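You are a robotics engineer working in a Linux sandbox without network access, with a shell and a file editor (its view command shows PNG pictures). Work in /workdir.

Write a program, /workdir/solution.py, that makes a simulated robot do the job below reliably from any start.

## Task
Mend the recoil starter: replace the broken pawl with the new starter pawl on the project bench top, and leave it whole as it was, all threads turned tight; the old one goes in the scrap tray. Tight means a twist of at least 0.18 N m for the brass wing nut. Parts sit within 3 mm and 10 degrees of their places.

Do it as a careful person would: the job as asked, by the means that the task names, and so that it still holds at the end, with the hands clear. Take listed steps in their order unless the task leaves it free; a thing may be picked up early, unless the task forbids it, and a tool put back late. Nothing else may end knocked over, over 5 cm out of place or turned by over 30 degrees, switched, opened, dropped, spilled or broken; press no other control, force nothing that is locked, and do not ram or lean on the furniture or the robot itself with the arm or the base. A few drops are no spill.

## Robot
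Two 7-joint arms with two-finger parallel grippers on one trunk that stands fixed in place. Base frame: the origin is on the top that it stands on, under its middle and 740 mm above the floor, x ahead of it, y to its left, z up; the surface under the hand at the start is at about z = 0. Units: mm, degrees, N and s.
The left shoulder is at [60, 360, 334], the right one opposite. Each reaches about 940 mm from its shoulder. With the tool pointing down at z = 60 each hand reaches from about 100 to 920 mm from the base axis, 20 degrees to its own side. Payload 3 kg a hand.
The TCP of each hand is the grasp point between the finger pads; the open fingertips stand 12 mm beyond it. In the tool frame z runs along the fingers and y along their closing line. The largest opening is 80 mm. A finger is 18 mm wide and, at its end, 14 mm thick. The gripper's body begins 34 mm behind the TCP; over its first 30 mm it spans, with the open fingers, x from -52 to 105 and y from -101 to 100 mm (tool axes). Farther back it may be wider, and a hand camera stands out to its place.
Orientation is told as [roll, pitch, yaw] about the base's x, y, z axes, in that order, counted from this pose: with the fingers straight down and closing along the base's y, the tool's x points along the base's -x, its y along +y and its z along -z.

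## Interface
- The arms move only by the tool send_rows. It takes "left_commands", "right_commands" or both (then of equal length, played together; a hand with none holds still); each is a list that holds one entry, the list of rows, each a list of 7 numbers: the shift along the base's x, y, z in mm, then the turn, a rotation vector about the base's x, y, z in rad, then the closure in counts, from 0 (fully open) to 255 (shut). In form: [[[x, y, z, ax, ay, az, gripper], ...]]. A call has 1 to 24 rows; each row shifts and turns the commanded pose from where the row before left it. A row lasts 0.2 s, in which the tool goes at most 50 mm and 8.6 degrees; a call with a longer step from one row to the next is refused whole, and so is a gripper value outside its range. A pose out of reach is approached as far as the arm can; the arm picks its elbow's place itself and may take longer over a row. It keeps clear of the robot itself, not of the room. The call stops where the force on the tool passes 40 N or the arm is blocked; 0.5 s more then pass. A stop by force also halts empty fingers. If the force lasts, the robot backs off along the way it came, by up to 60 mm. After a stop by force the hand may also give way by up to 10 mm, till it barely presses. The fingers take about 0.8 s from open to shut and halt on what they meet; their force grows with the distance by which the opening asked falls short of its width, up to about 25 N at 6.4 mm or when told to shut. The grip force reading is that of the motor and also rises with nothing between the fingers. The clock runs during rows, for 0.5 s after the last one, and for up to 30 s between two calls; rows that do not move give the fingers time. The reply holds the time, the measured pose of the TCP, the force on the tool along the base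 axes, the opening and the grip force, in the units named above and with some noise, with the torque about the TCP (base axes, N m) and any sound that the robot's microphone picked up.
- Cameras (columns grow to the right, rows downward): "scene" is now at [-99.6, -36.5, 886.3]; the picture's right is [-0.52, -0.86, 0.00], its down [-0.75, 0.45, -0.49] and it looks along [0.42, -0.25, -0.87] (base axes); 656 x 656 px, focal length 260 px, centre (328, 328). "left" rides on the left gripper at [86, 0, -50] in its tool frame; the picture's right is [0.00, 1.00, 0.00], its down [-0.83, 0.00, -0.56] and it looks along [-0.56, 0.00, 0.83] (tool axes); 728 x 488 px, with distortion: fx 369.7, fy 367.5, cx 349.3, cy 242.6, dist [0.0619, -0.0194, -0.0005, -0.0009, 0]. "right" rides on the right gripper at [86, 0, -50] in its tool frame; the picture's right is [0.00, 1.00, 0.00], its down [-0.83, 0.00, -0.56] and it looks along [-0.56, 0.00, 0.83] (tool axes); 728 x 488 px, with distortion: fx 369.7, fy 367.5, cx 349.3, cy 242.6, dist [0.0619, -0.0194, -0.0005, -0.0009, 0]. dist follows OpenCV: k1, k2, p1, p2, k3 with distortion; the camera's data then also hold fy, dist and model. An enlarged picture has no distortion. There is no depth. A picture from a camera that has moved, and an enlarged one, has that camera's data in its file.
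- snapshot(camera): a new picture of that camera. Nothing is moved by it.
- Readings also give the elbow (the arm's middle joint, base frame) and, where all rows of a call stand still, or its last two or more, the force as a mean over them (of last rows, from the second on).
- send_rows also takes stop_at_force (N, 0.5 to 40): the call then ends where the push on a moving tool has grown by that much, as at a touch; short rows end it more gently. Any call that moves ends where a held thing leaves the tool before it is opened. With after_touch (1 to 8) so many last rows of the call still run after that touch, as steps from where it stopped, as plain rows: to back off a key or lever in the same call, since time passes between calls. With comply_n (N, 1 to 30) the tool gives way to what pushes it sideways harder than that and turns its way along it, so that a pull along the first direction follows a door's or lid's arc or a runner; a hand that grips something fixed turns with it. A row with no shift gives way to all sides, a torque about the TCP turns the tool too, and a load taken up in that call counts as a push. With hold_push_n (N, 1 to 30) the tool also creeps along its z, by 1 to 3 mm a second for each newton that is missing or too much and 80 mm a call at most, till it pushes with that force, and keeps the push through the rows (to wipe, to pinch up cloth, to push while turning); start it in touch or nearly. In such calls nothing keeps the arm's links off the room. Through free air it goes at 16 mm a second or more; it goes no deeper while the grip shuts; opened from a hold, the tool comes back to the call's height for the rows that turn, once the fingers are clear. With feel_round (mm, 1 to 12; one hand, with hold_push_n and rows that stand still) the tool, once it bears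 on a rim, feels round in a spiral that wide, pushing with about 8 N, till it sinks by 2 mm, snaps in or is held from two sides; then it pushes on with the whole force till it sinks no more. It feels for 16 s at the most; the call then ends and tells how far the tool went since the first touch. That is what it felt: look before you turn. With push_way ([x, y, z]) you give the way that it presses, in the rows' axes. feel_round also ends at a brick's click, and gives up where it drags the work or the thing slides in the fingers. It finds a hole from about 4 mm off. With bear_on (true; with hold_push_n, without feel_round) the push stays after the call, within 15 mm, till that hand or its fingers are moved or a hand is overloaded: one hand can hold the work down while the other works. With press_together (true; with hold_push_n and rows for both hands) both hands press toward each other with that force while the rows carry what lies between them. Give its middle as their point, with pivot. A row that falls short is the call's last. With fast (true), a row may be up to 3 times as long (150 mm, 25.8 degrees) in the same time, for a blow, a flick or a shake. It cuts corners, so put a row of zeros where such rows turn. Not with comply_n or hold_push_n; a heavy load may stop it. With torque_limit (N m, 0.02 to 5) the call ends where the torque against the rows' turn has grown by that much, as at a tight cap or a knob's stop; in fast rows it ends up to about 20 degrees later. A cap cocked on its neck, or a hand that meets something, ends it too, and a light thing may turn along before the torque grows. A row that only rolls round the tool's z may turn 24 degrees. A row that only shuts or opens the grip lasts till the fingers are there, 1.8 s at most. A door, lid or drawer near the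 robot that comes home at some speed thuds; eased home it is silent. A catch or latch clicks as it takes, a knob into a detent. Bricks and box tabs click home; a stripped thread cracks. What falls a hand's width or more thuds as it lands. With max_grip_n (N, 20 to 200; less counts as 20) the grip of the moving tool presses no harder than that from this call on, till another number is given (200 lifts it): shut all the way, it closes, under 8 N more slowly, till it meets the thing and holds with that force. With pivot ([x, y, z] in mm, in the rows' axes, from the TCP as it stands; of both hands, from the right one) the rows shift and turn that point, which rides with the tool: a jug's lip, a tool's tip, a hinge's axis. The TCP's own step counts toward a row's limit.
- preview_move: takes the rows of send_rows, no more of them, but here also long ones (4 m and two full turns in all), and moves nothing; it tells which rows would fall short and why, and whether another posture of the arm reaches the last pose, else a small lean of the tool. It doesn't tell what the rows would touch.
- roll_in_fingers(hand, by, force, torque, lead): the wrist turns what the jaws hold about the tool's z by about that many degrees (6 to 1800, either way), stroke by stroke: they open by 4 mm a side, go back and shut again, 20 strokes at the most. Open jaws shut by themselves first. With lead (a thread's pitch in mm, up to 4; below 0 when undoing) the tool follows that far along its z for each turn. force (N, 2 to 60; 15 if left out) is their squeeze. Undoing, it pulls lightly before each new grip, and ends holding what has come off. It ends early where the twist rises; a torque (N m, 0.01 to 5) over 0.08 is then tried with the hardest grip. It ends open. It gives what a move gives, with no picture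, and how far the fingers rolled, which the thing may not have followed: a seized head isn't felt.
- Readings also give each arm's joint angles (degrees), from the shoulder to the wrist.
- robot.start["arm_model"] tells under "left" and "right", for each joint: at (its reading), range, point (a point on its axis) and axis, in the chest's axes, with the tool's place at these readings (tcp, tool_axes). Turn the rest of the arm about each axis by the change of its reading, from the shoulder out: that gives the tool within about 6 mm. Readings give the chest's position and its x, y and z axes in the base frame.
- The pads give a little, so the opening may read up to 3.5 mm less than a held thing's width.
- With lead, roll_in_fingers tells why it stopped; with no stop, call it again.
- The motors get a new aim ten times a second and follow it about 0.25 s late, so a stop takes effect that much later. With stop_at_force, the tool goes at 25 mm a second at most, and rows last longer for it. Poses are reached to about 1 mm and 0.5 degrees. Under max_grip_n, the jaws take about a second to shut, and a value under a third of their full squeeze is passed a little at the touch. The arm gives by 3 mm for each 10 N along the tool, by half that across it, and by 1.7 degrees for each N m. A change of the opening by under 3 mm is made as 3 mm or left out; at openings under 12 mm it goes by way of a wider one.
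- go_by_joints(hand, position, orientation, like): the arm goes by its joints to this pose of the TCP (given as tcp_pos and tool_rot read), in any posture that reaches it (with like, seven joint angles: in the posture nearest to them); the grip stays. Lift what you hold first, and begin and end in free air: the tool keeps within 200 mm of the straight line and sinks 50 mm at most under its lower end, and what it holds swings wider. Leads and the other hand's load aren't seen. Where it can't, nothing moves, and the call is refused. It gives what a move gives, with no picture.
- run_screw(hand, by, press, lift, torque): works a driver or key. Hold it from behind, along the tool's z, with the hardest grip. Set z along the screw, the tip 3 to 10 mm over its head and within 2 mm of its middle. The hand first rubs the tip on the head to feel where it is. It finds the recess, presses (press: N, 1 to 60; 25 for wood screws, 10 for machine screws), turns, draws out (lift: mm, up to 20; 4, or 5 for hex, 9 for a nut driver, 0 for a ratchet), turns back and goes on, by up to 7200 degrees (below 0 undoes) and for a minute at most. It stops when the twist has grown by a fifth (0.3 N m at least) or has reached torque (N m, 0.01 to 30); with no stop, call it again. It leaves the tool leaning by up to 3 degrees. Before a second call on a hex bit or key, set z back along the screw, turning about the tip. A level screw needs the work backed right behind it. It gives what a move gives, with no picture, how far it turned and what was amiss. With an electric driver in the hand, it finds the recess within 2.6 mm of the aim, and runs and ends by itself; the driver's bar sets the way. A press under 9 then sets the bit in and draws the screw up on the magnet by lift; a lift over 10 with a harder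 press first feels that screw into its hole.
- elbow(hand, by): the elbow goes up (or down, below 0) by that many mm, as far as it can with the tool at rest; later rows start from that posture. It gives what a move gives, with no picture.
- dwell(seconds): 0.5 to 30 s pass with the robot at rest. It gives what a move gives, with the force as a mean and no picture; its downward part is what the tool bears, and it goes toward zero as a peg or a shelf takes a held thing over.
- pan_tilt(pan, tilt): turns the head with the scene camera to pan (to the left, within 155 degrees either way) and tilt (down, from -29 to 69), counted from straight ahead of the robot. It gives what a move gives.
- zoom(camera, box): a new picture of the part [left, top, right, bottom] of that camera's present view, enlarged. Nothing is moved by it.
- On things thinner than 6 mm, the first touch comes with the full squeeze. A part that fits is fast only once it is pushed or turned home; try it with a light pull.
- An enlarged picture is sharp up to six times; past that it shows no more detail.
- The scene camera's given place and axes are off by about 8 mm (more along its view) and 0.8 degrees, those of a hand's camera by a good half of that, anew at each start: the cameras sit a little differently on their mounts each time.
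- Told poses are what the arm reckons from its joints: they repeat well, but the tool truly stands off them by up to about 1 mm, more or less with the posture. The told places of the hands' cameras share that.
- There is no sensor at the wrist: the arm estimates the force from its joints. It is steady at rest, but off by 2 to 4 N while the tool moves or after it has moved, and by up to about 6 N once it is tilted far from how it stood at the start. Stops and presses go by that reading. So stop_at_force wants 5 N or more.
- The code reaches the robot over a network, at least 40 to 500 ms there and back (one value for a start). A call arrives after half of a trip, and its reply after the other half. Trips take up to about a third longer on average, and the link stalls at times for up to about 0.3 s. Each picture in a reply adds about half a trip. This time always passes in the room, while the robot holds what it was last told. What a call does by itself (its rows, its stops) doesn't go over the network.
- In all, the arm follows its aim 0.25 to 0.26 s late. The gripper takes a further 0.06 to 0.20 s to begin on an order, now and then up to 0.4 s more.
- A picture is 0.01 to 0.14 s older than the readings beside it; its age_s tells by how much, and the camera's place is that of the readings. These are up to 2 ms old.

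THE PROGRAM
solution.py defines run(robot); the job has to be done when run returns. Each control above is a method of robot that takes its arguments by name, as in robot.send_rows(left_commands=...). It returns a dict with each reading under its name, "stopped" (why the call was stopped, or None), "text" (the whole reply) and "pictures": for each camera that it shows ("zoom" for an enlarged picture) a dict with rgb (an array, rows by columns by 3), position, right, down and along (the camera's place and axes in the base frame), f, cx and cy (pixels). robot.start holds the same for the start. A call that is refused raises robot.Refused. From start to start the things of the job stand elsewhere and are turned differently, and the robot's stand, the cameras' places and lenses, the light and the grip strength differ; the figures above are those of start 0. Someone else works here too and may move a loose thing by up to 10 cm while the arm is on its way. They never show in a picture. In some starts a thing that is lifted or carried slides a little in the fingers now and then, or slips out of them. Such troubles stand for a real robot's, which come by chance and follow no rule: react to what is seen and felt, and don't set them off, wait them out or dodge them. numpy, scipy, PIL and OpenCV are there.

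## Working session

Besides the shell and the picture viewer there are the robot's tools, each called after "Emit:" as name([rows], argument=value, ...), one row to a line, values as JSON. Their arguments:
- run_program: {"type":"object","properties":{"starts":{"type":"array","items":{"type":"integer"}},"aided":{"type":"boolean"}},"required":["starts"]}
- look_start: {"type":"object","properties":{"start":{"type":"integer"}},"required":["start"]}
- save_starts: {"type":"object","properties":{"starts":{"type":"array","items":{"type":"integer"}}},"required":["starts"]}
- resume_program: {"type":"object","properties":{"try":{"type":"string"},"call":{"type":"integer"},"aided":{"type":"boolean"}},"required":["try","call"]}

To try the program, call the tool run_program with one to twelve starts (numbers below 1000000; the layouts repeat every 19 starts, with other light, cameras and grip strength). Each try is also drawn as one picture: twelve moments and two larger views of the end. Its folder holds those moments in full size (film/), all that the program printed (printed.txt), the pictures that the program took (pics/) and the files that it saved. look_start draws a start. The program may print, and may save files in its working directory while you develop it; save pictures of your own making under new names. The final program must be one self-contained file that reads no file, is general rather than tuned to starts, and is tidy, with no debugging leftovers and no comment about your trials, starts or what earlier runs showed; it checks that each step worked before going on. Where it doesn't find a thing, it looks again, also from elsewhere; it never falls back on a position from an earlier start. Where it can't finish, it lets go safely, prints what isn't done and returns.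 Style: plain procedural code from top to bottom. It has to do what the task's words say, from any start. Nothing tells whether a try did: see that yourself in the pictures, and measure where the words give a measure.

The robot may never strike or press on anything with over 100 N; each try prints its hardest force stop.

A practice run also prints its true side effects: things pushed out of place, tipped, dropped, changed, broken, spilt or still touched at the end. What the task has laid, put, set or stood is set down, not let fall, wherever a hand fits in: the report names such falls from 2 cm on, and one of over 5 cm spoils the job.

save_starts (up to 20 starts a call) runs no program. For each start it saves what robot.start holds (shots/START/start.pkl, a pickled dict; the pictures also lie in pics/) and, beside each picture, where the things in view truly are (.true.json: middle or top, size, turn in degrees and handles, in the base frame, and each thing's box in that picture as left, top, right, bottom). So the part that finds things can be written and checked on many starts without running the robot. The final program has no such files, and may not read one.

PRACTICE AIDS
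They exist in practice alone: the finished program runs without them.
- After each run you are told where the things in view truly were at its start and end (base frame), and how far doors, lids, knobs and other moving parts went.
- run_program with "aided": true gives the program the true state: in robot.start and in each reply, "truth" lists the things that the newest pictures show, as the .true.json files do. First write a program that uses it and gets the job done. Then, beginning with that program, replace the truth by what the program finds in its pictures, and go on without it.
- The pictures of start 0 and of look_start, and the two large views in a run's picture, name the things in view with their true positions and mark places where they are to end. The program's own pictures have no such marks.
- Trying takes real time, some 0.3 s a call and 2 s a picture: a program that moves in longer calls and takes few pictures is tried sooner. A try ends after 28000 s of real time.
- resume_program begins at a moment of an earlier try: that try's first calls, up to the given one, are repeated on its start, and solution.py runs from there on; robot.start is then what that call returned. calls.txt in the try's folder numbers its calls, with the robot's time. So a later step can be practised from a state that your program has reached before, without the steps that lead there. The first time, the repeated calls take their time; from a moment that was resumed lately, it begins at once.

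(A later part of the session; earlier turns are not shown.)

```bash
cd /workdir && wc -l src/*.py && cat src/00_head.py src/10_geom.py src/20_parts.py
```

```text
    7 src/00_head.py
  142 src/10_geom.py
   67 src/20_parts.py
  129 src/30_vision.py
  101 src/32_search.py
   52 src/35_camera.py
  179 src/40_motion.py
  303 src/50_find.py
  320 src/60_handle.py
  131 src/70_nut.py
  135 src/80_job.py
 1566 total
from itertools import chain, product

import cv2
import numpy as np
from scipy.spatial.transform import Rotation


# ---------------------------------------------------------------- poses

def pose_at(x, y, z, yaw=0.0, tilt=(0.0, 0.0, 0.0)):
    """4x4 pose: turned by yaw about z, after the rotation vector tilt (degrees)."""
    a = np.radians(yaw)
    pose = np.eye(4)
    pose[:2, :2] = [[np.cos(a), -np.sin(a)], [np.sin(a), np.cos(a)]]
    if any(tilt):
        pose[:3, :3] = pose[:3, :3] @ Rotation.from_rotvec(tilt, degrees=True).as_matrix()
    pose[:3, 3] = x, y, z
    return pose


def carry_points(pose, points):
    return np.asarray(points, float) @ pose[:3, :3].T + pose[:3, 3]


def grid(*axes):
    return np.array(np.meshgrid(*axes)).reshape(3, -1).T


def yaw_of(pose):
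    return np.degrees(np.arctan2(pose[1, 0], pose[0, 0]))


def tilt_of(pose):
    return np.degrees(np.arccos(np.clip(pose[2, 2], -1, 1)))


def raised(pose, by):
    return pose_at(0, 0, by) @ pose


def nearest_angle(angle, near, period=360.0):
    return (angle - near + period / 2) % period - period / 2 + near


# ---------------------------------------------------------------- shapes
# A shape is a list of pieces. A piece has points along its edges with their
# directions, and, if it is a convex solid, the planes that bound it.

def line(corners, spacing=0.8, closed=False):
    corners = np.asarray(corners, float)
    ends = np.roll(corners, -1, 0) if closed else corners[1:]
    points, ways = [], []
    for a, b in zip(corners, ends):
        length = np.linalg.norm(b - a)
        count = max(1, round(length / spacing))
        points.append(a + np.outer((np.arange(count) + 0.5) / count, b - a))
        ways.append(np.tile((b - a) / length, (count, 1)))
    return {"points": np.vstack(points), "ways": np.vstack(ways)}


def ring(radius, z, spacing=0.8):
    a = np.linspace(0, 2 * np.pi, max(12, round(2 * np.pi * radius / spacing)), endpoint=False)
    return {"points": np.c_[radius * np.cos(a), radius * np.sin(a), z + 0 * a],
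            "ways": np.c_[-np.sin(a), np.cos(a), 0 * a]}


def joined(pieces):
    return {key: np.vstack([piece[key] for piece in pieces]) for key in ("points", "ways")}


def walls(outline, low, high):
    """Bounding planes of a prism on a convex, anticlockwise outline."""
    outline = np.asarray(outline, float)
    side = np.roll(outline, -1, 0) - outline
    normal = np.c_[side[:, 1], -side[:, 0]] / np.linalg.norm(side, axis=1)[:, None]
    planes = np.c_[normal, np.zeros(len(normal)), -(normal * outline).sum(1)]
    return np.vstack([planes, [0, 0, 1, -high], [0, 0, -1, low]])


def prism(outline, low, high, spacing=0.8, uprights=None):
    edges = [line([(x, y, z) for x, y in outline], spacing, True) for z in (low, high)]
    edges += [line([(x, y, low), (x, y, high)], spacing) for x, y in uprights or outline]
    return dict(joined(edges), planes=walls(outline, low, high))


def box(x0, x1, y0, y1, low, high, spacing=0.8):
    return prism([(x0, y0), (x1, y0), (x1, y1), (x0, y1)], low, high, spacing)


def cylinder(radius, low, high, spacing=0.8):
    a = np.linspace(0, 2 * np.pi, 32, endpoint=False)
    return dict(joined([ring(radius, low, spacing), ring(radius, high, spacing)]),
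                planes=walls(radius * np.c_[np.cos(a), np.sin(a)], low, high),
                barrel=(radius, low, high, spacing), frame=np.eye(4))


def screen(piece):
    """A solid that only hides what is behind it."""
    return {"points": np.zeros((0, 3)), "ways": np.zeros((0, 3)), "planes": piece["planes"]}


def placed(shape, pose):
    out = []
    for piece in shape:
        piece = dict(piece, points=carry_points(pose, piece["points"]), ways=piece["ways"] @ pose[:3, :3].T)
        if "planes" in piece:
            piece["planes"] = piece["planes"] @ np.linalg.inv(pose)
        if "frame" in piece:
            piece["frame"] = pose @ piece["frame"]
        out.append(piece)
    return out


def within(shape, points, depth=0.0):
    """Which points lie in one of a shape's solids, by more than a depth."""
    return np.any([(points @ piece["planes"][:, :3].T + piece["planes"][:, 3]).max(1) < -depth
                   for piece in shape if "planes" in piece], 0)


def edges_seen(shape, eye, screens=()):
    """Edge points of a shape, with their directions, that neither it nor the screens hide from the eye."""
    edges = []
    for piece in shape:
        own = [piece]
        if "barrel" in piece:
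            radius, low, high, spacing = piece["barrel"]
            x, y, _ = carry_points(np.linalg.inv(piece["frame"]), eye)
            spread = np.arccos(min(1.0, radius / max(np.hypot(x, y), 1e-6)))
            for a in np.arctan2(y, x) + np.array([spread, -spread]):
                ends = [(radius * np.cos(a), radius * np.sin(a), z) for z in (low, high)]
                own.append(line(carry_points(piece["frame"], ends), spacing))
        own = joined(own)
        free = np.ones(len(own["points"]), bool)
        for other in shape:
            if "planes" in piece and "planes" in other and other is not piece:
                free &= (own["points"] @ other["planes"][:, :3].T + other["planes"][:, 3]).max(1) > 0.05
        edges.append({key: own[key][free] for key in own})
    edges = joined(edges)
    points, ways = edges["points"], edges["ways"]
    for piece in [*shape, *screens]:
        if "planes" in piece and len(points):
            normals = piece["planes"][:, :3].T
            start = points @ normals + piece["planes"][:, 3] + 0.12
            slope = (eye - points) @ normals
            crossing = -start / np.where(abs(slope) < 1e-9, 1e-9, slope)
            enter = np.where(slope < 0, crossing, 0).max(1)
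            leave = np.where(slope >= 0, crossing, 1).min(1)
            points, ways = points[enter >= leave], ways[enter >= leave]
    return points, ways
# ---------------------------------------------------------------- the things, in mm
# The starter's origin is on the bench under its stud, with x toward the pull handle.
# A part's origin is in the middle of its underside; a pawl's y runs from its eye to its tip.

REEL_Z, PLATE_Z, NUT_Z, THREAD_Z, PITCH = 49.0, 62.0, 74.0, 81.5, 1.25
SEATS = [pose_at(31, 0, REEL_Z), pose_at(-31, 0, REEL_Z, 180)]

EYE = placed([cylinder(5.5, 0, 11), ring(2.9, 10.2)], pose_at(0, -10, 0))
PAWL = EYE + [prism([(4.5, -6.8), (5.3, -2), (5.3, 9.5), (-5.3, 15.5), (-5.3, -2), (-4.5, -6.8)], 0, 11,
                    uprights=[(5.3, 9.5), (-5.3, 15.5)])]
STUMP = EYE + [prism([(4.5, -6.8), (5.3, -2), (5.3, 7.5), (-0.8, 4), (-0.8, -6.8)], 0, 11, uprights=[(5.3, 7.5)]),
               prism([(-0.8, -6.8), (-0.8, 4), (-5.3, 6.5), (-5.3, -2), (-4.5, -6.8)], 0, 11,
                     uprights=[(-5.3, 6.5)])]
PLATE = [cylinder(28.8, 0, 11.3, 1.5), ring(28.8, 8.4, 1.5), ring(4.6, 11.8), ring(25.7, -0.2, 1.5)]
WING = placed([prism([(8, 1), (13, 3), (18.5, 9.5), (18.5, 17.5), (14.5, 18), (8, 9.5)], -1.8, 1.8)],
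              pose_at(0, 0, 0, 0, (90, 0, 0)))
NUT = [cylinder(8.6, 0, 10.6), ring(4.65, 10.7)] + WING + placed(WING, pose_at(0, 0, 0, 180))

RIM = [ring(65.68, REEL_Z, 3), ring(72.45, 50, 3), ring(75.56, 49.62, 3)]
BOARD = [(-92.5, -87.6), (136.6, -87.6), (136.6, 87.6), (-92.5, 87.6)]
HOUSING = RIM + [line([(x, y, 19.1) for x, y in BOARD], 4, True), screen(prism(BOARD, 0, 19)),
                 screen(cylinder(75, 20, 48.5)), screen(box(75, 127, -9, 9, 28, 48)),
                 screen(box(104, 128, -41, 41, 24, 51))]
for lug in (-57.8, 57.7), (57.8, 57.7), (57.8, -57.7):
    HOUSING += placed([ring(10.1, 21.5, 1.5)], pose_at(*lug, 0))
LABEL = [line([(81.4, -77.1, 20), (131, -77.1, 20), (131, -62.8, 20), (81.4, -62.8, 20)], 2.5, True)]
SPINDLE = [cylinder(12.95, REEL_Z, 60.5, 1.5), cylinder(7, 61, 70), cylinder(3.9, 70, 85.5), ring(2.95, 88.1)]
PIN_AND_RIBS = (placed([cylinder(2.5, 0, 9)], pose_at(0, -10, 0))
                + [box(x, x + 2.9, -3, 10.7, 0, 3.9, 1.5) for x in (-9.2, 6.3)])
TRAY_EDGES = [line([(x, y, z), (-x, y, z), (-x, -y, z), (x, -y, z)], 3, True)
              for x, y, z in ((70, 55, 30), (65, 50, 30), (70, 55, 0), (65, 50, 4))]
TRAY = TRAY_EDGES[:2]
TRAY_WALLS = [screen(box(*wall, 0, 30)) for wall in ((-70, 70, 50, 55), (-70, 70, -55, -50), (65, 70, -55, 55),
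                                                     (-70, -65, -55, 55))]
PARTS_BOARD = [box(-55, 55, -50, 50, 0, 12, 2.5),
               line([(35, -31, 12.1), (-35, -31, 12.1), (-35, -45.5, 12.1), (35, -45.5, 12.1)], 2.5, True)]
BENCH = [screen(box(-2000, 2000, -2000, 2000, -100, 0, 1000))]

UPRIGHT = (0, 0, 0)
PAWL_RESTS = [UPRIGHT, (0, 90, 0), (0, -90, 0), (0, 180, 0)]
PLATE_RESTS = [UPRIGHT] + [(tilt, 0, 0) for tilt in (20, 40, 60, 90, 130, 155, 180)]
NUT_RESTS = [UPRIGHT, (90, 0, 0), (88, 17, -17), (88, -17, 17), (133, 0, 0), (180, 0, 0)]
ANY_WAY = [(tilt * np.cos(a), tilt * np.sin(a), 0) for tilt in (30, 60, 90, 120, 150)
           for a in np.radians(range(0, 360, 45))]

# grasp: the hand's pose on the part; across: the part's width there; opening: the jaws' on the way to it;
# period: the turn after which it looks the same (0: any); lift: how far it rises to clear its pin or stud;
# rests: the ways in which it can lie, as rotation vectors.
PARTS = {
    "wing nut": dict(shape=NUT, size=20, grasp=pose_at(0, 0, 15.5), across=17.2, opening=48, period=180,
                     lift=16, rests=NUT_RESTS),
    "guide plate": dict(shape=PLATE, size=31, grasp=pose_at(0, 0, 15), across=57.5, opening=80, period=0,
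                        lift=19, rests=PLATE_RESTS),
    "broken pawl": dict(shape=STUMP, size=17, grasp=pose_at(0, -4, 18.3), across=22.2, opening=36, period=360,
                        lift=13, rests=PAWL_RESTS + [(-90, 0, 0)]),
    "new pawl": dict(shape=PAWL, size=17, grasp=pose_at(-2.1, 0, 15, 11.7), across=30.8, opening=44, period=360,
                     lift=13, rests=PAWL_RESTS),
}
PARTS["sound pawl"] = PARTS["new pawl"]


def points_of(name, pose):
    return carry_points(pose, joined(PARTS[name]["shape"])["points"])


def middle_of(name, pose):
    return points_of(name, pose).mean(0)
```

```bash
cd /workdir && cat src/40_motion.py src/50_find.py
```

```text
# ---------------------------------------------------------------- moving the hands
# A hand's pose is that of its TCP, with z up and the camera behind (at -x) while the fingers point down.

MIDDLE_YAW = {"left": -100.0, "right": 10.0}
STILL = [0.0] * 6
SHOULDER = {"left": np.array([60.0, 360.0]), "right": np.array([60.0, -360.0])}
ELBOW_ROOM = 340.0  # with its wrist much nearer to its shoulder than this, an arm folds up
CROSSING = np.array([325.0, -175.0])  # the right hand changes sides here, well short of the leaflet


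class Unfinished(Exception):
    """The job can't go on."""


class OutOfReach(Unfinished):
    """One hand can't get at a part."""


def hand_pose(job, hand):
    now = job["now"]
    pose = pose_at(*now[hand + "_tcp_pos"])
    pose[:3, :3] = Rotation.from_euler("xyz", now[hand + "_tool_rot"], degrees=True).as_matrix()
    return pose


def hand_yaw(job, hand):
    return nearest_angle(yaw_of(hand_pose(job, hand)), MIDDLE_YAW[hand])


def wrist_from_shoulder(hand, pose):
    return carry_points(pose, [0, 0, 250])[:2] - SHOULDER[hand]


def between(hand, start, goal, shares):
    """Poses on the straight line between two, the wrist turning the way that stays within its range."""
    ends = []
    for pose in start, goal:
        yaw = nearest_angle(yaw_of(pose), MIDDLE_YAW[hand])
        lean = Rotation.from_matrix((pose_at(0, 0, 0, -yaw) @ pose)[:3, :3]).as_rotvec(degrees=True)
        ends.append(np.array([*pose[:3, 3], yaw, *lean]))
    steps = [ends[0] + share * (ends[1] - ends[0]) for share in shares]
    return [pose_at(*step[:4], step[4:]) for step in steps], np.linalg.norm((ends[1] - ends[0])[3:])


def send(job, hand, rows, width=None, **options):
    """Play rows of shift and turn with the jaws at an opening; returns why the robot stopped, if it did."""
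    if width is not None:
        job["width"][hand] = width
    closure = float(np.clip(255 * (1 - job["width"][hand] / 80), 0, 255))
    rows = [[*map(float, row), closure] for row in rows]
    for first in range(0, len(rows), 24):
        job["now"] = job["robot"].send_rows(**{hand + "_commands": [rows[first:first + 24]]}, **options)
        if job["now"]["stopped"]:
            break
    return job["now"]["stopped"]


def rows_along(path):
    return [[*(b - a)[:3, 3], *Rotation.from_matrix(b[:3, :3] @ a[:3, :3].T).as_rotvec()]
            for a, b in zip(path, path[1:])]


def move(job, hand, *poses, width=None, step=30.0, **options):
    """Go through poses on straight lines and come to rest; returns why the robot stopped, if it did."""
    rows = []
    for start, goal in zip((hand_pose(job, hand), *poses), poses):
        _, turn = between(hand, start, goal, [])
        count = int(max(np.linalg.norm((goal - start)[:3, 3]) / step, turn / 8)) + 1
        rows += rows_along(between(hand, start, goal, np.linspace(0, 1, count + 1))[0])
    return send(job, hand, rows + [STILL], width, **options)


def overreach(points):
    """How far points stand out beyond the near part of the bench, toward the post and the leaflet."""
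    x, y = np.atleast_2d(points)[:, :2].T
    return max(0, (x - 395 - 0.9 * np.maximum(0, -20 - y)).max())


def with_room_to_turn(pose):
    return shifted(pose, [-overreach(pose[:2, 3] + (115, 0))])


def way_to(job, hand, goal):
    """Poses that lead up, over the things and down to a goal. A part is carried no higher than it must be."""
    path = [hand_pose(job, hand)]
    stations = [with_room_to_turn(path[0]), with_room_to_turn(goal), goal]
    if hand == "right" and (path[0][1, 3] > CROSSING[1]) != (goal[1, 3] > CROSSING[1]):
        halfway = between(hand, path[0], goal, [0.5])[0][0]
        stations.insert(1, shifted(halfway, CROSSING - halfway[:2, 3]))
    for station in stations:
        _, turn = between(hand, path[-1], station, [])
        count = int(max(np.hypot(*(station - path[-1])[:2, 3]) / 28, turn / 60) + 0.99)
        path += between(hand, path[-1], station, np.linspace(0, 1, count + 1)[1:])[0]
    heights = np.interp([np.hypot(*(pose - job["starter"])[:2, 3]) for pose in path], [80, 130, 170, 210],
                        [122, 88, 88, 55] if job["held"][hand] else [122, 122, 110, 90])
    return [raised(pose, max(0, height - pose[2, 3])) for pose, height in zip(path, heights)] + [goal]


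def in_reach(job, hand, goal):
    path = [hand_pose(job, hand), *way_to(job, hand, goal)]
    path = [*path[:-2:len(path) // 20 + 1], *path[-2:]]
    rows = [[*map(float, row), 0.0] for row in rows_along(path)]
    return "fall short" not in job["robot"].preview_move(**{hand + "_commands": [rows]})["text"]


def travel(job, hand, goal, width=None):
    """Go to a pose by way of free air; False if the hand lost what it held on the way."""
    for attempt in range(4):
        stopped = move(job, hand, *way_to(job, hand, goal), width=width)
        here = hand_pose(job, hand)
        if job["held"][hand] and not holding(job, hand):
            return False
        strayed = hand == "left" and attempt == 0 and goal[2, 3] < 200 and abs(elbow_strayed(job)) > 30
        if not stopped and not strayed and np.linalg.norm((here - goal)[:3, 3]) < 10:
            return True
        move(job, hand, raised(here, max(20, 135 - here[2, 3])))
        set_elbow(job, hand)
    raise Unfinished(f"the {hand} arm's way is barred")


def settle(job, hand, goal, within=0.3):
    """Bring the hand exactly over a pose. Small steps stick in the joints, so each try comes down from above."""
    for _ in range(5):
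        here = hand_pose(job, hand)
        turn = Rotation.from_matrix(here[:3, :3] @ goal[:3, :3].T).magnitude()
        if np.hypot(*(here - goal)[:2, 3]) < within and abs((here - goal)[2, 3]) < 1.5 and turn < 0.012:
            return
        move(job, hand, raised(goal, 6), goal, step=3)


def lower(job, hand, height):
    """Go gently down to a height, or till something bears; returns how far above it the hand ended."""
    for _ in range(3):
        gap = hand_pose(job, hand)[2, 3] - height
        count = int(gap / 1.3) + 1
        if gap < 1.2 or not send(job, hand, [[0, 0, -gap / count, 0, 0, 0]] * count, stop_at_force=6):
            break
        if job["held"][hand] and not holding(job, hand):
            break
    return hand_pose(job, hand)[2, 3] - height


def grip(job, hand, width):
    send(job, hand, [STILL], width)
    return job["now"][hand + "_width"]


def holding(job, hand):
    """Whether the jaws are shut on a part: the stud, which they may meet when one slips out, is thinner than any."""
    return job["width"][hand] == 0 and job["now"][hand + "_width"] > 8.5


def go_by_joints(job, hand, position, orientation, like):
    """Go to a pose in the posture nearest to given joint angles; False if the robot finds no way there."""
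    try:
        job["now"] = job["robot"].go_by_joints(hand=hand, position=position, orientation=orientation, like=like)
    except job["robot"].Refused:
        return False
    return not job["now"]["stopped"]


def easy_posture(job, hand):
    """Rough joint angles for a hand's present pose, the left elbow swung out only as far as the wrist's turn asks."""
    x, y = wrist_from_shoulder(hand, hand_pose(job, hand))
    heading, yaw = np.degrees(np.arctan2(y, x)), hand_yaw(job, hand)
    side, swing = (-1, -12 - 0.18 * yaw) if hand == "left" else (1, 0)
    return [side * heading - swing, 10, swing, 140, -0.8 * swing, 50, side * (heading - yaw) - swing / 2]


def elbow_strayed(job):
    """By how many degrees the left elbow has swung too far out, toward the post."""
    return job["now"]["left_joint angles"][2] - easy_posture(job, "left")[2]


def set_elbow(job, hand):
    """In free air, swing an elbow back to its place."""
    if hand == "right" or abs(elbow_strayed(job)) > 5:
        like = [float(angle) for angle in easy_posture(job, hand)]
        go_by_joints(job, hand, job["now"][hand + "_tcp_pos"], job["now"][hand + "_tool_rot"], like)
# ---------------------------------------------------------------- finding things

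LIKELY, SURE, CERTAIN = 0.4, 0.55, 0.7
LOOKOUTS = {"left": [(320, -130, 250, -70), (300, -220, 250, -10), (240, -60, 220, -60), (330, -100, 220, -150),
                     (250, 20, 220, -190)],
            "right": [(420, -400, 220, -20), (380, -300, 220, -30), (450, -520, 220, 20), (330, -150, 220, 60)]}


def starter_shape(job, without=None):
    """The starter with the parts that are on it now."""
    shape = HOUSING + SPINDLE + [piece for seat in SEATS for piece in placed(PIN_AND_RIBS, seat)]
    for name, pose in job["on"].items():
        if name != without:
            shape = shape + placed(PARTS[name]["shape"], pose)
    return shape


def behind(view, shape, pose):
    """The view with a shape at a pose counted among what hides other things."""
    return dict(view, screens=view["screens"] + placed(shape, np.linalg.inv(view["frame"]) @ pose))


def look_past_load(job, hand):
    view = look(job, hand)
    if job["held"][hand]:
        name, held = job["held"][hand]
        view = behind(view, PARTS[name]["shape"], view["hand"] @ held)
    return view


def look_closely(job, hand, name, pose, margin):
    view = look(job, hand, middle_of(name, pose), PARTS[name]["size"] + margin)
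    return behind(view, starter_shape(job), job["starter"])


def views_from_above(job, hand):
    """Go from lookout to lookout; yields each view, and the place on the bench in its middle."""
    for lookout in LOOKOUTS[hand]:
        here = hand_pose(job, hand)
        move(job, hand, raised(here, max(0, 200 - here[2, 3])))
        travel(job, hand, pose_at(*lookout))
        view = look_past_load(job, hand)
        yield view, pose_at(*carry_points(view["hand"], [100, 0, 0])[:2], 0)


def survey_starter(job):
    for view, ahead in views_from_above(job, "left"):
        _, pose = locate(view, RIM, ahead, 240, 0, (8, 8, 4))
        _, pose = locate_in_depth(view, RIM, pose, 12, 0)
        score, pose = locate(view, HOUSING, pose, 4, 180, (8, 8, 4, 5))
        if score > SURE:
            job["starter"] = pose_at(*pose[:2, 3], 0, yaw_of(pose))
            return
    raise Unfinished("the starter can't be found")


def calibrate_on_starter(job):
    """Look at the starter from several sides, to learn its place and that of the left camera on its hand."""
    for _ in range(3):
        survey_starter(job)
        x, y = job["starter"][:2, 3]
        travel(job, "left", pose_at(x, y, 190, -60))
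        set_elbow(job, "left")
        views = [look(job, "left")]
        for dx, dy, z, yaw in (-10, 45, 135, -5), (35, -20, 135, -60), (-15, 30, 135, -120), (0, 0, 130, -185):
            travel(job, "left", pose_at(x + dx, y + dy, z, yaw))
            views.append(look(job, "left"))
        shape = HOUSING + placed(PLATE[:1], job["on"]["guide plate"])
        score, mount, pose = calibrate(views, shape, job["starter"])
        if score > CERTAIN:
            job["mount"]["left"], job["starter"] = mount, pose
            return
    raise Unfinished("the starter can't be made out")


def see_starter(job):
    """Note where the starter stands now, from where the left hand is. Returns the view, or None
    if it had to be sought from elsewhere."""
    view = look_past_load(job, "left")
    _, pose = locate(view, RIM, job["starter"], 14, 0)
    score, pose = locate(view, HOUSING, pose, 2, 8)
    if score < CERTAIN:
        survey_starter(job)
        return None
    _, job["starter"] = refine([view], starter_shape(job, "wing nut"), pose, (2, 2, 0.5, 2), (1, 0.6, 0.6))
    return view


def survey_tray(job):
    for view, ahead in views_from_above(job, "right"):
        _, pose = locate(view, TRAY, ahead, 180, 90, (8, 8, 4, 5))
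        score, pose = locate_in_depth(view, TRAY, pose, 12, 3)
        if score > SURE:
            job["tray"] = pose_at(*pose[:2, 3], 0, yaw_of(pose))
            return
    raise Unfinished("the scrap tray can't be found")


def calibrate_on_tray(job):
    """Look at the tray from several sides, to learn its place and that of the right camera on its hand."""
    for _ in range(3):
        survey_tray(job)
        x, y = job["tray"][:2, 3]
        views = []
        for dx, dy, z, yaw in (0, 0, 170, 0), (-20, -20, 130, 70), (10, 20, 130, -70):
            travel(job, "right", pose_at(x + dx, y + dy, z, yaw))
            views.append(look(job, "right"))
        score, mount, pose = calibrate(views, TRAY, job["tray"])
        if score > SURE:
            job["mount"]["right"], job["tray"] = mount, pose
            return
    raise Unfinished("the scrap tray can't be made out")


def lying(name, pose, rest, level):
    """A part's pose when it rests in a given way on a level, with its middle over that of another pose."""
    rested = pose_at(0, 0, 0, yaw_of(pose), rest)
    points = points_of(name, rested)
    return shifted(rested, [*(middle_of(name, pose) - points.mean(0))[:2], level - points[:, 2].min()])


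def turns_of(name, rest):
    return PARTS[name]["period"] / 2 if rest in (UPRIGHT, (180, 0, 0)) else 180


def levels(job):
    """What a loose part may come to lie on: its height, and from and to what distance from the stud it is found."""
    top = [(NUT_Z, 0, 35), (THREAD_Z, 0, 8)] if "guide plate" in job["on"] else [(PLATE_Z, 0, 30)]
    return [(0, 70, np.inf), (12, 70, np.inf), (20, 70, 170), (REEL_Z, 0, 80)] + top


def other_things(job, name):
    """The shape, in the base frame, of all that has been found so far, but for one part."""
    things = [(starter_shape(job, name) + LABEL, job["starter"]), (PARTS_BOARD, job["board"]),
              (TRAY_EDGES + TRAY_WALLS, job["tray"])]
    things += [(PARTS[other]["shape"], pose) for other, pose in job["at"].items() if other != name]
    return [piece for shape, pose in things if pose is not None for piece in placed(shape, pose)]


def without_others(job, view, name):
    """The view with the edges of the other things struck out, so that none of them passes for a part."""
    back = np.linalg.inv(view["frame"])
    points, pixels, _, _ = outline_in(view, other_things(job, name), back)
    struck = np.zeros(view["rgb"].shape[:2], np.uint8)
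    for pixel, depth in zip(pixels.astype(int).tolist(), carry_points(back, points)[:, 2]):
        cv2.circle(struck, pixel, int(1.2 * view["lens"][0] / depth + 1), 1, -1)
    return dict(view, struck=struck)


def match_part(job, view, name, near):
    """A part's best matches along the line of sight to a pose: as it may lie on anything, or else leaning any way."""
    shape, middle, matches = PARTS[name]["shape"], pose_at(*middle_of(name, near)), [(0.0, near)]
    for rests, supports in (PARTS[name]["rests"], levels(job)), (ANY_WAY, [(4, 70, np.inf), (REEL_Z, 0, 80)]):
        trials = []
        for (level, inner, outer), rest in product(supports, rests):
            pose = lying(name, near, rest, level)
            pose = shifted(pose, (along_sight(view, middle, middle_of(name, pose)[2]) - middle)[:2, 3])
            if inner - 14 < np.hypot(*(middle_of(name, pose) - job["starter"][:3, 3])[:2]) < outer + 14:
                trials += candidates(view, shape, pose, 14, turns_of(name, rest))[:1]
        trials = [pose for _, pose in ranked(trials)]
        leaning = [climb([view], shape, pose) for pose in trials[:5]]
        matches += [refine([view], shape, pose) for pose in trials[:10]]
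        matches += [(score - 0.06, pose) for score, pose in leaning]
        if ranked(matches)[0][0] > CERTAIN:
            break
    return ranked(matches)


def see_part(job, hand, name, least=SURE):
    """Look closely for a part where and as it is thought to lie, and note its pose; True if it is there."""
    part, near = PARTS[name], job["at"][name]
    score, pose = locate(look_closely(job, hand, name, near, 12), part["shape"], near, 12, min(30, part["period"] / 2))
    if score > least:
        job["at"][name] = pose
    return score > least


def light_spots(job, view, name):
    """The lightest places on the dark reel that no known part accounts for."""
    back, green = np.linalg.inv(view["frame"]) @ job["starter"], view["tone"][..., 1].copy()
    for piece in starter_shape(job, name)[len(HOUSING):]:
        cv2.fillConvexPoly(green, cv2.convexHull(to_pixels(view, carry_points(back, piece["points"])).astype("i4")), 0)
    spots = grid(range(-70, 71), range(-70, 71), REEL_Z)
    pixels = to_pixels(view, carry_points(back, spots + (0, 0, 5))).reshape(141, 141, 2)
    green, spots = sample(green, pixels), spots.reshape(141, 141, 3)
    free = (green > 3) & (np.hypot(spots[..., 0], spots[..., 1]) < 70) & in_picture(view, pixels)
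    light = cv2.GaussianBlur(np.clip(green - np.median(green), 0, 0.6) * free, (0, 0), 5)
    peaks = (light == cv2.dilate(light, np.ones((21, 21)))) & (light > 0.12)
    return [job["starter"] @ pose_at(*spot) for spot in spots[peaks][np.argsort(-light[peaks])[:3]]]


def hints_in(job, view, name, near, guess):
    """Yields places in a wide view where a part may lie, the likeliest first."""
    shape, rest_of_view = PARTS[name]["shape"], without_others(job, view, name)
    areas = [(near, 6, 170), (shifted(near, (job["starter"] - near)[:2, 3]), 55, 70)]

    def outlines(rests):
        hints = [hint for rest in rests for middle, level, radius in areas for hint
                 in candidates(rest_of_view, shape, lying(name, middle, rest, level), radius, turns_of(name, rest))]
        hints = [refine([rest_of_view], shape, pose, *LOOSELY) for _, pose in ranked(hints)[:12 + 3 * len(rests)]]
        return [pose for score, pose in ranked(hints)[:3 * len(rests)] if score > 0.3]

    yield from outlines(PARTS[name]["rests"][:1])
    yield guess
    yield from light_spots(job, view, name)
    yield from outlines(PARTS[name]["rests"][1:])


def close_looks(job, hand, name, hints):
    """Enlarge one hinted place after another; yields sightings: a close view with the part's matches in it."""
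    seen, eye = [], {"frame": hand_pose(job, hand) @ job["mount"][hand]}
    for hint in hints:
        place = along_sight(eye, pose_at(*middle_of(name, hint)), 0)[:2, 3]
        if len(seen) < 13 and all(np.hypot(*(place - other)) > 10 for other in seen):
            seen.append(place)
            view = look_closely(job, hand, name, hint, 22)
            yield view, match_part(job, without_others(job, view, name), name, hint)


def meeting_point(name, sightings):
    """Where the lines of sight to the best matches of two sightings cross, or None if they don't."""
    eyes = np.array([view["frame"][:3, 3] for view, _ in sightings])
    rays = [middle_of(name, matches[0][1]) for _, matches in sightings] - eyes
    rays /= np.linalg.norm(rays, axis=1, keepdims=True)
    ends = eyes + rays * np.linalg.lstsq(np.c_[rays[0], -rays[1]], eyes[1] - eyes[0], rcond=None)[0][:, None]
    if rays[0] @ rays[1] < 0.975 and np.linalg.norm(ends[0] - ends[1]) < 16 and -20 < ends[:, 2].mean() < 120:
        return ends.mean(0)
    return None


def match_both(job, name, sightings):
    """A part's best match in two sightings from different sides; one that reaches into the starter doesn't count."""
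    shape, things, found = PARTS[name]["shape"], placed(starter_shape(job, name), job["starter"]) + BENCH, []
    views = [view for view, _ in sightings]
    for (view, matches), other in zip(sightings, views[::-1]):
        for _, pose in matches[:6]:
            slid = [along_sight(view, pose, pose[2, 3] + rise) for rise in np.arange(-30, 31, 1.5)]
            found.append(climb(views, shape, max(slid, key=lambda trial: agreement(other, shape, trial))))
    return best_of([match for match in found if within(things, points_of(name, match[1]), 3).mean() < 0.1], None)


def views_round(job, hand, near):
    """Yields views from above with the place in their middle: from several sides of a pose, then farther afield."""
    for turn in 35, -85, 80:
        goal = pose_at(*near[:2, 3], 190, MIDDLE_YAW[hand] + turn) @ pose_at(-20, 0, 0)
        away = wrist_from_shoulder(hand, goal)
        goal = with_room_to_turn(shifted(goal, away * max(0, ELBOW_ROOM / np.hypot(*away) - 1)))
        if in_reach(job, hand, goal):
            travel(job, hand, goal, 80)
            yield look(job, hand), near
    yield from views_from_above(job, hand)


def seek(job, hand, name):
    """Look for a loose part till views from two sides agree on it, and note its pose.
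    One view won't do: the leaflet has drawings of the parts."""
    guess, earlier, best = job["at"][name], [], (0.0, None)
    for view, near in views_round(job, hand, guess):
        earlier.sort(key=lambda sighting: -sighting[1][0][0])
        leads, fresh = [matches[0][1] for _, matches in earlier[:3] if matches[0][0] > LIKELY], []
        for sighting in close_looks(job, hand, name, chain(leads, hints_in(job, view, name, near, guess))):
            fresh.append(sighting)
            pairs = [(other, sighting) for other in earlier if max(other[1][0][0], sighting[1][0][0]) > LIKELY
                     and meeting_point(name, (other, sighting)) is not None]
            best = best_of([best, *(match_both(job, name, pair) for pair in pairs[:1])], None)
            if (best if earlier else sighting[1][0])[0] > CERTAIN:
                break
        if best[0] > 0.62:
            break
        earlier += fresh
    if best[0] < SURE:
        raise Unfinished(f"the {name} can't be found")
    job["at"][name] = best[1]


def survey_board(job):
    """Find the new pawl, and the parts board round it."""
    job["at"]["new pawl"] = pose_at(230, -100, 12)
    seek(job, "left", "new pawl")
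    near = pose_at(*job["at"]["new pawl"][:2, 3], 0, yaw_of(job["at"]["new pawl"]))
    score, pose = locate(look(job, "left"), PARTS_BOARD, near, 70, 180)
    job["board"] = pose_at(*pose[:2, 3], 0, yaw_of(pose)) if score > SURE else near


def match_held(view, name, pose):
    """The agreement and the pose of a part that may have slid or swung in the fingers from a pose."""
    shape, trials = PARTS[name]["shape"], [pose]
    for swing in 0, -12, 12:
        swung = view["hand"] @ pose_at(0, 0, -7, 0, (0, swing, 0)) @ pose_at(0, 0, 7) @ np.linalg.inv(view["hand"])
        trials += [trial for _, trial in candidates(view, shape, swung @ pose, 8, min(30, PARTS[name]["period"]))[:1]]
    return best_of([refine([view], shape, trial, *LOOSELY) for trial in trials], pose)


def see_held(job, hand):
    """Note how the part lies in the fingers; False if it can't be made out there."""
    name, held = job["held"][hand]
    if not holding(job, hand):
        return False
    pose = hand_pose(job, hand) @ held
    score, pose = match_held(look_closely(job, hand, name, pose, 6), name, pose)
    if score > SURE:
        job["held"][hand] = name, np.linalg.inv(hand_pose(job, hand)) @ pose
    return score > SURE
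```

```bash
cd /workdir && cat src/60_handle.py
```

```text
# ---------------------------------------------------------------- taking and placing parts
# A grasp is the hand's pose, the opening on the way there, and the width at which the jaws meet the part.

EASY_YAW = {"left": -85.0, "right": 25.0}
WRIST_RANGE, STROKE = (-205.0, 15.0), (-200.0, -20.0)
FORWARD_LEAN, BACKWARD_LEAN = 62.0, 24.0
FINGER = np.vstack([grid(np.linspace(-10, 10, 7), np.linspace(-1, 15, 6), [-13, -7, 0]),
                    grid(np.linspace(-12, 12, 7), np.linspace(0, 32, 9), [10, 22])])
GRIPPER = np.vstack([grid(np.linspace(-34, 34, 11), np.linspace(-102, 102, 31), 33),
                     grid(np.linspace(-106, 54, 24), np.linspace(-45, 45, 14), 33),
                     grid(54, np.linspace(-100, 100, 41), np.linspace(34, 110, 13)),
                     grid(55, np.linspace(-50, 50, 13), np.linspace(120, 240, 15))])


def within_wrist_range(yaw):
    return WRIST_RANGE[0] < nearest_angle(yaw, MIDDLE_YAW["left"]) < WRIST_RANGE[1]


def proper_grasp(name, pose, easy):
    """The grasp on an upright part with which it can be put in its place, at the hand's yaw nearest to an easy one."""
    part = PARTS[name]
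    goal = pose @ part["grasp"]
    yaw = nearest_angle(yaw_of(goal), easy, 180) if part["period"] else easy
    return pose_at(*goal[:3, 3], yaw), part["opening"], part["across"]


def grasp_across(name, pose, yaw, aside, depth):
    """A grasp on a part however it lies, some mm beside its middle and with the fingertips a depth below where
    they touch it. Also returns its flaw: how far the touches miss being opposite each other, or lie on a wedge.
    An overturned plate is taken leaning back, so that leaning forward can then stand it on its rim."""
    goal = pose_at(*middle_of(name, pose), yaw) @ pose_at(aside, 0, 0)
    points = carry_points(np.linalg.inv(goal), points_of(name, pose))
    floor, points = points[:, 2].min(), points[abs(points[:, 0]) < 8]
    y = points[:, 1]
    one, other = points[y > y.max() - 1].mean(0), points[y < y.min() + 1].mean(0)
    goal = goal @ pose_at(0, (y.min() + y.max()) / 2, max(min(one[2], other[2]) - depth, floor + 1.8) + 12)
    if name == "guide plate" and tilt_of(pose) > 150:
        goal = goal @ pose_at(0, 0, -6, 0, (0, -BACKWARD_LEAN, 0)) @ pose_at(0, 0, 7)
    wedge = np.ptp(y) - np.ptp(y[abs(points[:, 0]) < 5])
    return (goal, min(80, np.ptp(y) + 11), np.ptp(y)), np.hypot(*(one - other)[::2]) + 4 * wedge


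def tipping_yaw(pose, near):
    """The hand's yaw at which leaning it forward tips a fallen part toward upright; else one in line with the part."""
    if not 15 < tilt_of(pose) < 165:
        return nearest_angle(yaw_of(pose), near, 180)
    return nearest_angle(np.degrees(np.arctan2(-pose[1, 2], -pose[0, 2])), near)


def clashes(things, goal, opening, margin=0.0):
    """How many points of the gripper and its open fingers, widened by a margin, would lie in the things."""
    finger = FINGER * (1 + margin / 10, 1 + margin / 15, 1) + (0, opening / 2, 0)
    return within(things, carry_points(goal, np.vstack([finger, finger * (1, -1, 1), GRIPPER]))).sum()


def choose_grasp(job, hand, name, failed):
    """The best grasp on a loose part that has room, is in reach and is unlike those that failed:
    the proper one for a part that is to be fitted, or that for tipping it upright, or else a narrow and firm one."""
    pose, things = job["at"][name], other_things(job, name) + BENCH

    def cost(grasp, drawback):
        goal, opening, across = grasp
        strain = (max(0, abs(nearest_angle(yaw_of(goal) - MIDDLE_YAW[hand], 0)) - 100)
                  + max(0, ELBOW_ROOM + 30 - np.hypot(*wrist_from_shoulder(hand, goal))) / 2
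                  + 5 * overreach(carry_points(goal, GRIPPER)))
        tips = (name != "broken pawl" and tilt_of(pose) > 35 and within_wrist_range(yaw_of(goal))
                and abs(tipping_yaw(np.linalg.inv(goal) @ pose, 0)) < 4)
        repeats = sum(np.linalg.norm((goal - other)[:3, 3]) < 5 and (goal[:2, 0] @ other[:2, 0]) > 0.9
                      for other in (pose @ held for held in failed))
        hits, grazes = clashes(things, goal, opening), clashes(things, goal, opening, 3)
        return (drawback + 100 * (hits > 0) + hits + min(grazes, 15) + strain + 40 * repeats + 100 * (across < 10)
                - 50 * tips)

    proper = []
    if tilt_of(pose) < 10 and name != "broken pawl":
        goal, opening, across = proper_grasp(name, pose, EASY_YAW[hand])
        proper = [(goal @ pose_at(0, 0, 0, turn), opening, across) for turn in (0, 180)]
        if cost(proper[0], 0) < 30 and in_reach(job, hand, goal):
            return proper[0]
    options = [(cost(grasp, -70), grasp) for grasp in proper]
    for yaw in nearest_angle(tipping_yaw(pose, 0), MIDDLE_YAW[hand], 10) + np.arange(-150, 151, 10):
        trials = [(grasp_across(name, pose, yaw, aside, depth), abs(aside) - 2 * depth)
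                  for aside in (0, -6, 6) for depth in (7, 5.5, 4, 2.5)]
        options.append(min(((cost(grasp, drawback + 2 * flaw + grasp[2] / 2), grasp)
                            for (grasp, flaw), drawback in trials), key=lambda option: option[0]))
    for _, grasp in sorted(options, key=lambda option: option[0]):
        if in_reach(job, hand, grasp[0]):
            return grasp
    raise OutOfReach(f"the {name} is out of the {hand} hand's reach")


def close_on(job, hand, name, pose, grasp):
    """Come down round a part that lies at a pose and shut the jaws, softly at first; True if they have it."""
    goal, opening, across = grasp
    move(job, hand, raised(goal, max(24, (hand_pose(job, hand) - goal)[2, 3])), raised(goal, 24), width=opening)
    settle(job, hand, raised(goal, 24), 0.6)
    if lower(job, hand, goal[2, 3]) < 2.5:
        grip(job, hand, max(across - 2, 1))
        if abs(grip(job, hand, 0) - across) < 3.5 and holding(job, hand):
            job["held"][hand] = name, np.linalg.inv(hand_pose(job, hand)) @ pose
            return True
    grip(job, hand, opening)
    move(job, hand, raised(hand_pose(job, hand), 30))
    return False


def lift_off(job, hand):
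    """Draw the held part gently up, clear of any pin or stud; True unless it is held back."""
    name, _ = job["held"][hand]
    top = hand_pose(job, hand)[2, 3] + PARTS[name]["lift"]
    for _ in range(2):
        count = int(top - hand_pose(job, hand)[2, 3]) + 1
        if not send(job, hand, [[0, 0, 1, 0, 0, 0]] * count + [STILL], stop_at_force=6) or not holding(job, hand):
            job["on"].pop(name, None)
            job["at"].pop(name, None)
            return True
    return False


def open_jaws(job, hand):
    name, _ = job["held"][hand]
    job["held"][hand] = None
    grip(job, hand, min(80, max(PARTS[name]["opening"], job["now"][hand + "_width"] + 12)))
    here = hand_pose(job, hand)
    move(job, hand, raised(here, 10), raised(pose_at(*here[:3, 3], yaw_of(here)), 35))


def let_go(job, hand):
    """Open the jaws, rise clear and see where the part lies now, also if it had slipped out before."""
    name, held = job["held"][hand]
    job["at"][name], kept = hand_pose(job, hand) @ held, holding(job, hand)
    open_jaws(job, hand)
    if not (kept and tilt_of(job["at"][name]) < 10 and see_part(job, hand, name, 0.62)):
        seek(job, hand, name)


def pick_up(job, hand, name):
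    """Take a loose part from wherever it lies."""
    failed = []
    for _ in range(12):
        goal, opening, _ = choose_grasp(job, hand, name, failed)
        travel(job, hand, raised(goal, 40), opening)
        if not see_part(job, hand, name):
            before = middle_of(name, job["at"][name])
            seek(job, hand, name)
            if np.linalg.norm(middle_of(name, job["at"][name]) - before) > 4:
                continue
        grasp, over = choose_grasp(job, hand, name, failed), raised(hand_pose(job, hand), -40)
        if np.linalg.norm((grasp[0] - over)[:3, 3]) > 15 or grasp[0][:3, 0] @ over[:3, 0] < 0.8:
            travel(job, hand, raised(grasp[0], 40), grasp[1])
        failed.append(np.linalg.inv(job["at"][name]) @ grasp[0])
        if not close_on(job, hand, name, job["at"][name], grasp):
            seek(job, hand, name)
        elif lift_off(job, hand) and holding(job, hand):
            return
        else:
            let_go(job, hand)
    raise Unfinished(f"the {name} can't be picked up")


def free_spots(job, name):
    """Clear places on the bench between the arms, those near the starter first; the new pawl has its board, too."""
    spots = grid(range(180, 281, 10), range(-100, 71, 10), 0)
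    spots = spots[np.hypot(*(spots[:, :2] - SHOULDER["left"]).T) > 365]

    def distance(pose):
        return np.hypot(*(spots[:, :2] - pose[:2, 3]).T)

    room = np.minimum(distance(job["starter"]) - 180, distance(job["board"]) - 110)
    for other, pose in job["at"].items():
        room = np.minimum(room, distance(pose) - PARTS[other]["size"] - PARTS[name]["size"] - 30)
    own = [carry_points(job["board"], [0, 0, 12])] if name == "new pawl" else []
    return [*own, *spots[np.argsort(0.01 * distance(job["starter"]) - np.minimum(room, 0))[:25]]]


def hand_on(job, hand, place, yaw, lean=0.0):
    """The hand's pose over a place at which the lowest point of its load or of itself comes down on it."""
    name, held = job["held"][hand]
    goal = pose_at(*place, yaw, (0, lean, 0))
    points = np.vstack([points_of(name, held), [(-9, 0, -12), (9, 0, -12), (52, 0, 34)]])
    return raised(goal, place[2] - carry_points(goal, points)[:, 2].min())


def set_down(job, hand, goal):
    """Lower the held part till it bears and let go of it; True if it stayed in the fingers till then."""
    over = pose_at(*goal[:2, 3], goal[2, 3] + 12 + tilt_of(goal), yaw_of(goal))
    if holding(job, hand) and travel(job, hand, over) and tilt_of(goal) > 1:
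        move(job, hand, raised(goal, 40), raised(goal, 15))
    if holding(job, hand):
        lower(job, hand, goal[2, 3] - 3)
    kept = holding(job, hand)
    let_go(job, hand)
    return kept


def set_aside(job, yaw=EASY_YAW["left"], lean=0.0):
    """Put what the left hand holds on a clear place of the bench, fetching it again if it slips out."""
    name, _ = job["held"]["left"]

    def hindrance(goal):
        again, opening, _ = proper_grasp(name, goal @ job["held"]["left"][1], yaw)
        return clashes(things, goal, opening) + clashes(things, again, opening)

    for _ in range(6):
        things = other_things(job, name)
        goals = [hand_on(job, "left", spot, yaw, lean) for spot in free_spots(job, name)]
        if set_down(job, "left", min(goals, key=hindrance)):
            return
        pick_up(job, "left", name)
        lean = 0.0
    raise Unfinished(f"the {name} keeps slipping out of the fingers")


def set_right(job):
    """Put a badly held part down so that it can be taken better. One that is overturned is tipped onto its side,
    and one on its side toward upright; or it is turned so that it can be tipped next time."""
    _, held = job["held"]["left"]
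    tilt, turn = tilt_of(held), tipping_yaw(held, 0)
    if tilt < 35:
        set_aside(job)
    elif abs(turn) < 25:
        set_aside(job, lean=min(FORWARD_LEAN, tilt - 85 if tilt > 115 else tilt))
    else:
        set_aside(job, np.clip(MIDDLE_YAW["left"] - turn, *STROKE))


def hover_over(job, goal_of):
    """Bring the left hand to a pose that depends on the starter's, and see that the starter is there.
    False if the hand lost what it held."""
    for _ in range(4):
        if not travel(job, "left", goal_of(job["starter"])):
            return False
        before = job["starter"]
        if see_starter(job) and np.linalg.norm((job["starter"] - before)[:3, 3]) < 8:
            return True
    raise Unfinished("the starter can't be made out")


def take_off(job, name):
    """Lift a part off the starter and stand it on the bench."""
    def grasp(starter):
        return proper_grasp(name, starter @ job["on"][name], EASY_YAW["left"])

    for _ in range(4):
        grip(job, "left", PARTS[name]["opening"])
        hover_over(job, lambda starter: raised(grasp(starter)[0], 48))
        if close_on(job, "left", name, job["starter"] @ job["on"][name], grasp(job["starter"])):
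            if lift_off(job, "left"):
                set_aside(job)
                return
            open_jaws(job, "left")
    raise Unfinished(f"the {name} won't come off")


def hand_for(job, pose):
    """The left hand's pose that brings the held part to a pose."""
    name, held = job["held"]["left"]
    if tilt_of(held) < 2.5:
        held = pose_at(*carry_points(held, [0, 0, 5]), yaw_of(held)) @ pose_at(0, 0, -5)
    if PARTS[name]["period"] < 360:
        yaw = yaw_of(pose @ np.linalg.inv(held))
        pose = pose @ pose_at(0, 0, 0, nearest_angle(yaw, np.mean(STROKE), 180) - yaw)
    return pose @ np.linalg.inv(held)


def held_properly(job):
    """See whether the part in the left hand lies near enough to its proper grasp to be put in its place."""
    if not see_held(job, "left"):
        return False
    name, held = job["held"]["left"]
    off = held @ PARTS[name]["grasp"]
    return (tilt_of(off) < 8 and np.hypot(*off[:2, 3]) < 7 and -7 < off[2, 3] < 2.5
            and abs(job["now"]["left_width"] - PARTS[name]["across"]) < 4)


def lower_onto(job, home):
    """Carry the held part over its pin or stud and lower it there; True if it went all the way down."""
    name, _ = job["held"]["left"]
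    lift = PARTS[name]["lift"] - (home[2, 3] - NUT_Z if name == "wing nut" else 0)

    def above(starter, by):
        return raised(hand_for(job, starter @ home), by)

    for _ in range(3):
        if not hover_over(job, lambda starter: above(starter, max(lift + 8, 90 - home[2, 3]))):
            return False
        if move(job, "left", above(job["starter"], lift + 4)) or not held_properly(job):
            return False
        settle(job, "left", above(job["starter"], lift))
        if lower(job, "left", above(job["starter"], -1.5)[2, 3]) < 3 or not holding(job, "left"):
            return True
        move(job, "left", raised(hand_pose(job, "left"), lift))
    return False


def gone_home(job, name, home):
    """Whether a part that has just been seen sits at a pose on the starter; if so, it is noted as fitted."""
    off = np.linalg.inv(job["starter"] @ home) @ job["at"][name]
    turn = abs(yaw_of(off)) if PARTS[name]["period"] == 360 else 0
    if np.linalg.norm(off[:3, 3]) < 2.5 and max(tilt_of(off), turn) < 7:
        job["on"][name] = home @ pose_at(0, 0, 0, yaw_of(off))
        del job["at"][name]
    return name in job["on"]


def put_on(job, name, home):
    """Fetch a loose part and fit it at a pose on the starter. Where it lies badly in the fingers,
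    it is set down and taken anew."""
    for _ in range(14):
        pick_up(job, "left", name)
        proper = held_properly(job)
        if proper and not within_wrist_range(yaw_of(hand_for(job, job["starter"] @ home))):
            set_aside(job, WRIST_RANGE[1])
        elif (proper and lower_onto(job, home)) or not holding(job, "left"):
            let_go(job, "left")
        else:
            set_right(job)
        if gone_home(job, name, home):
            return
    raise Unfinished(f"the {name} won't go on")
```

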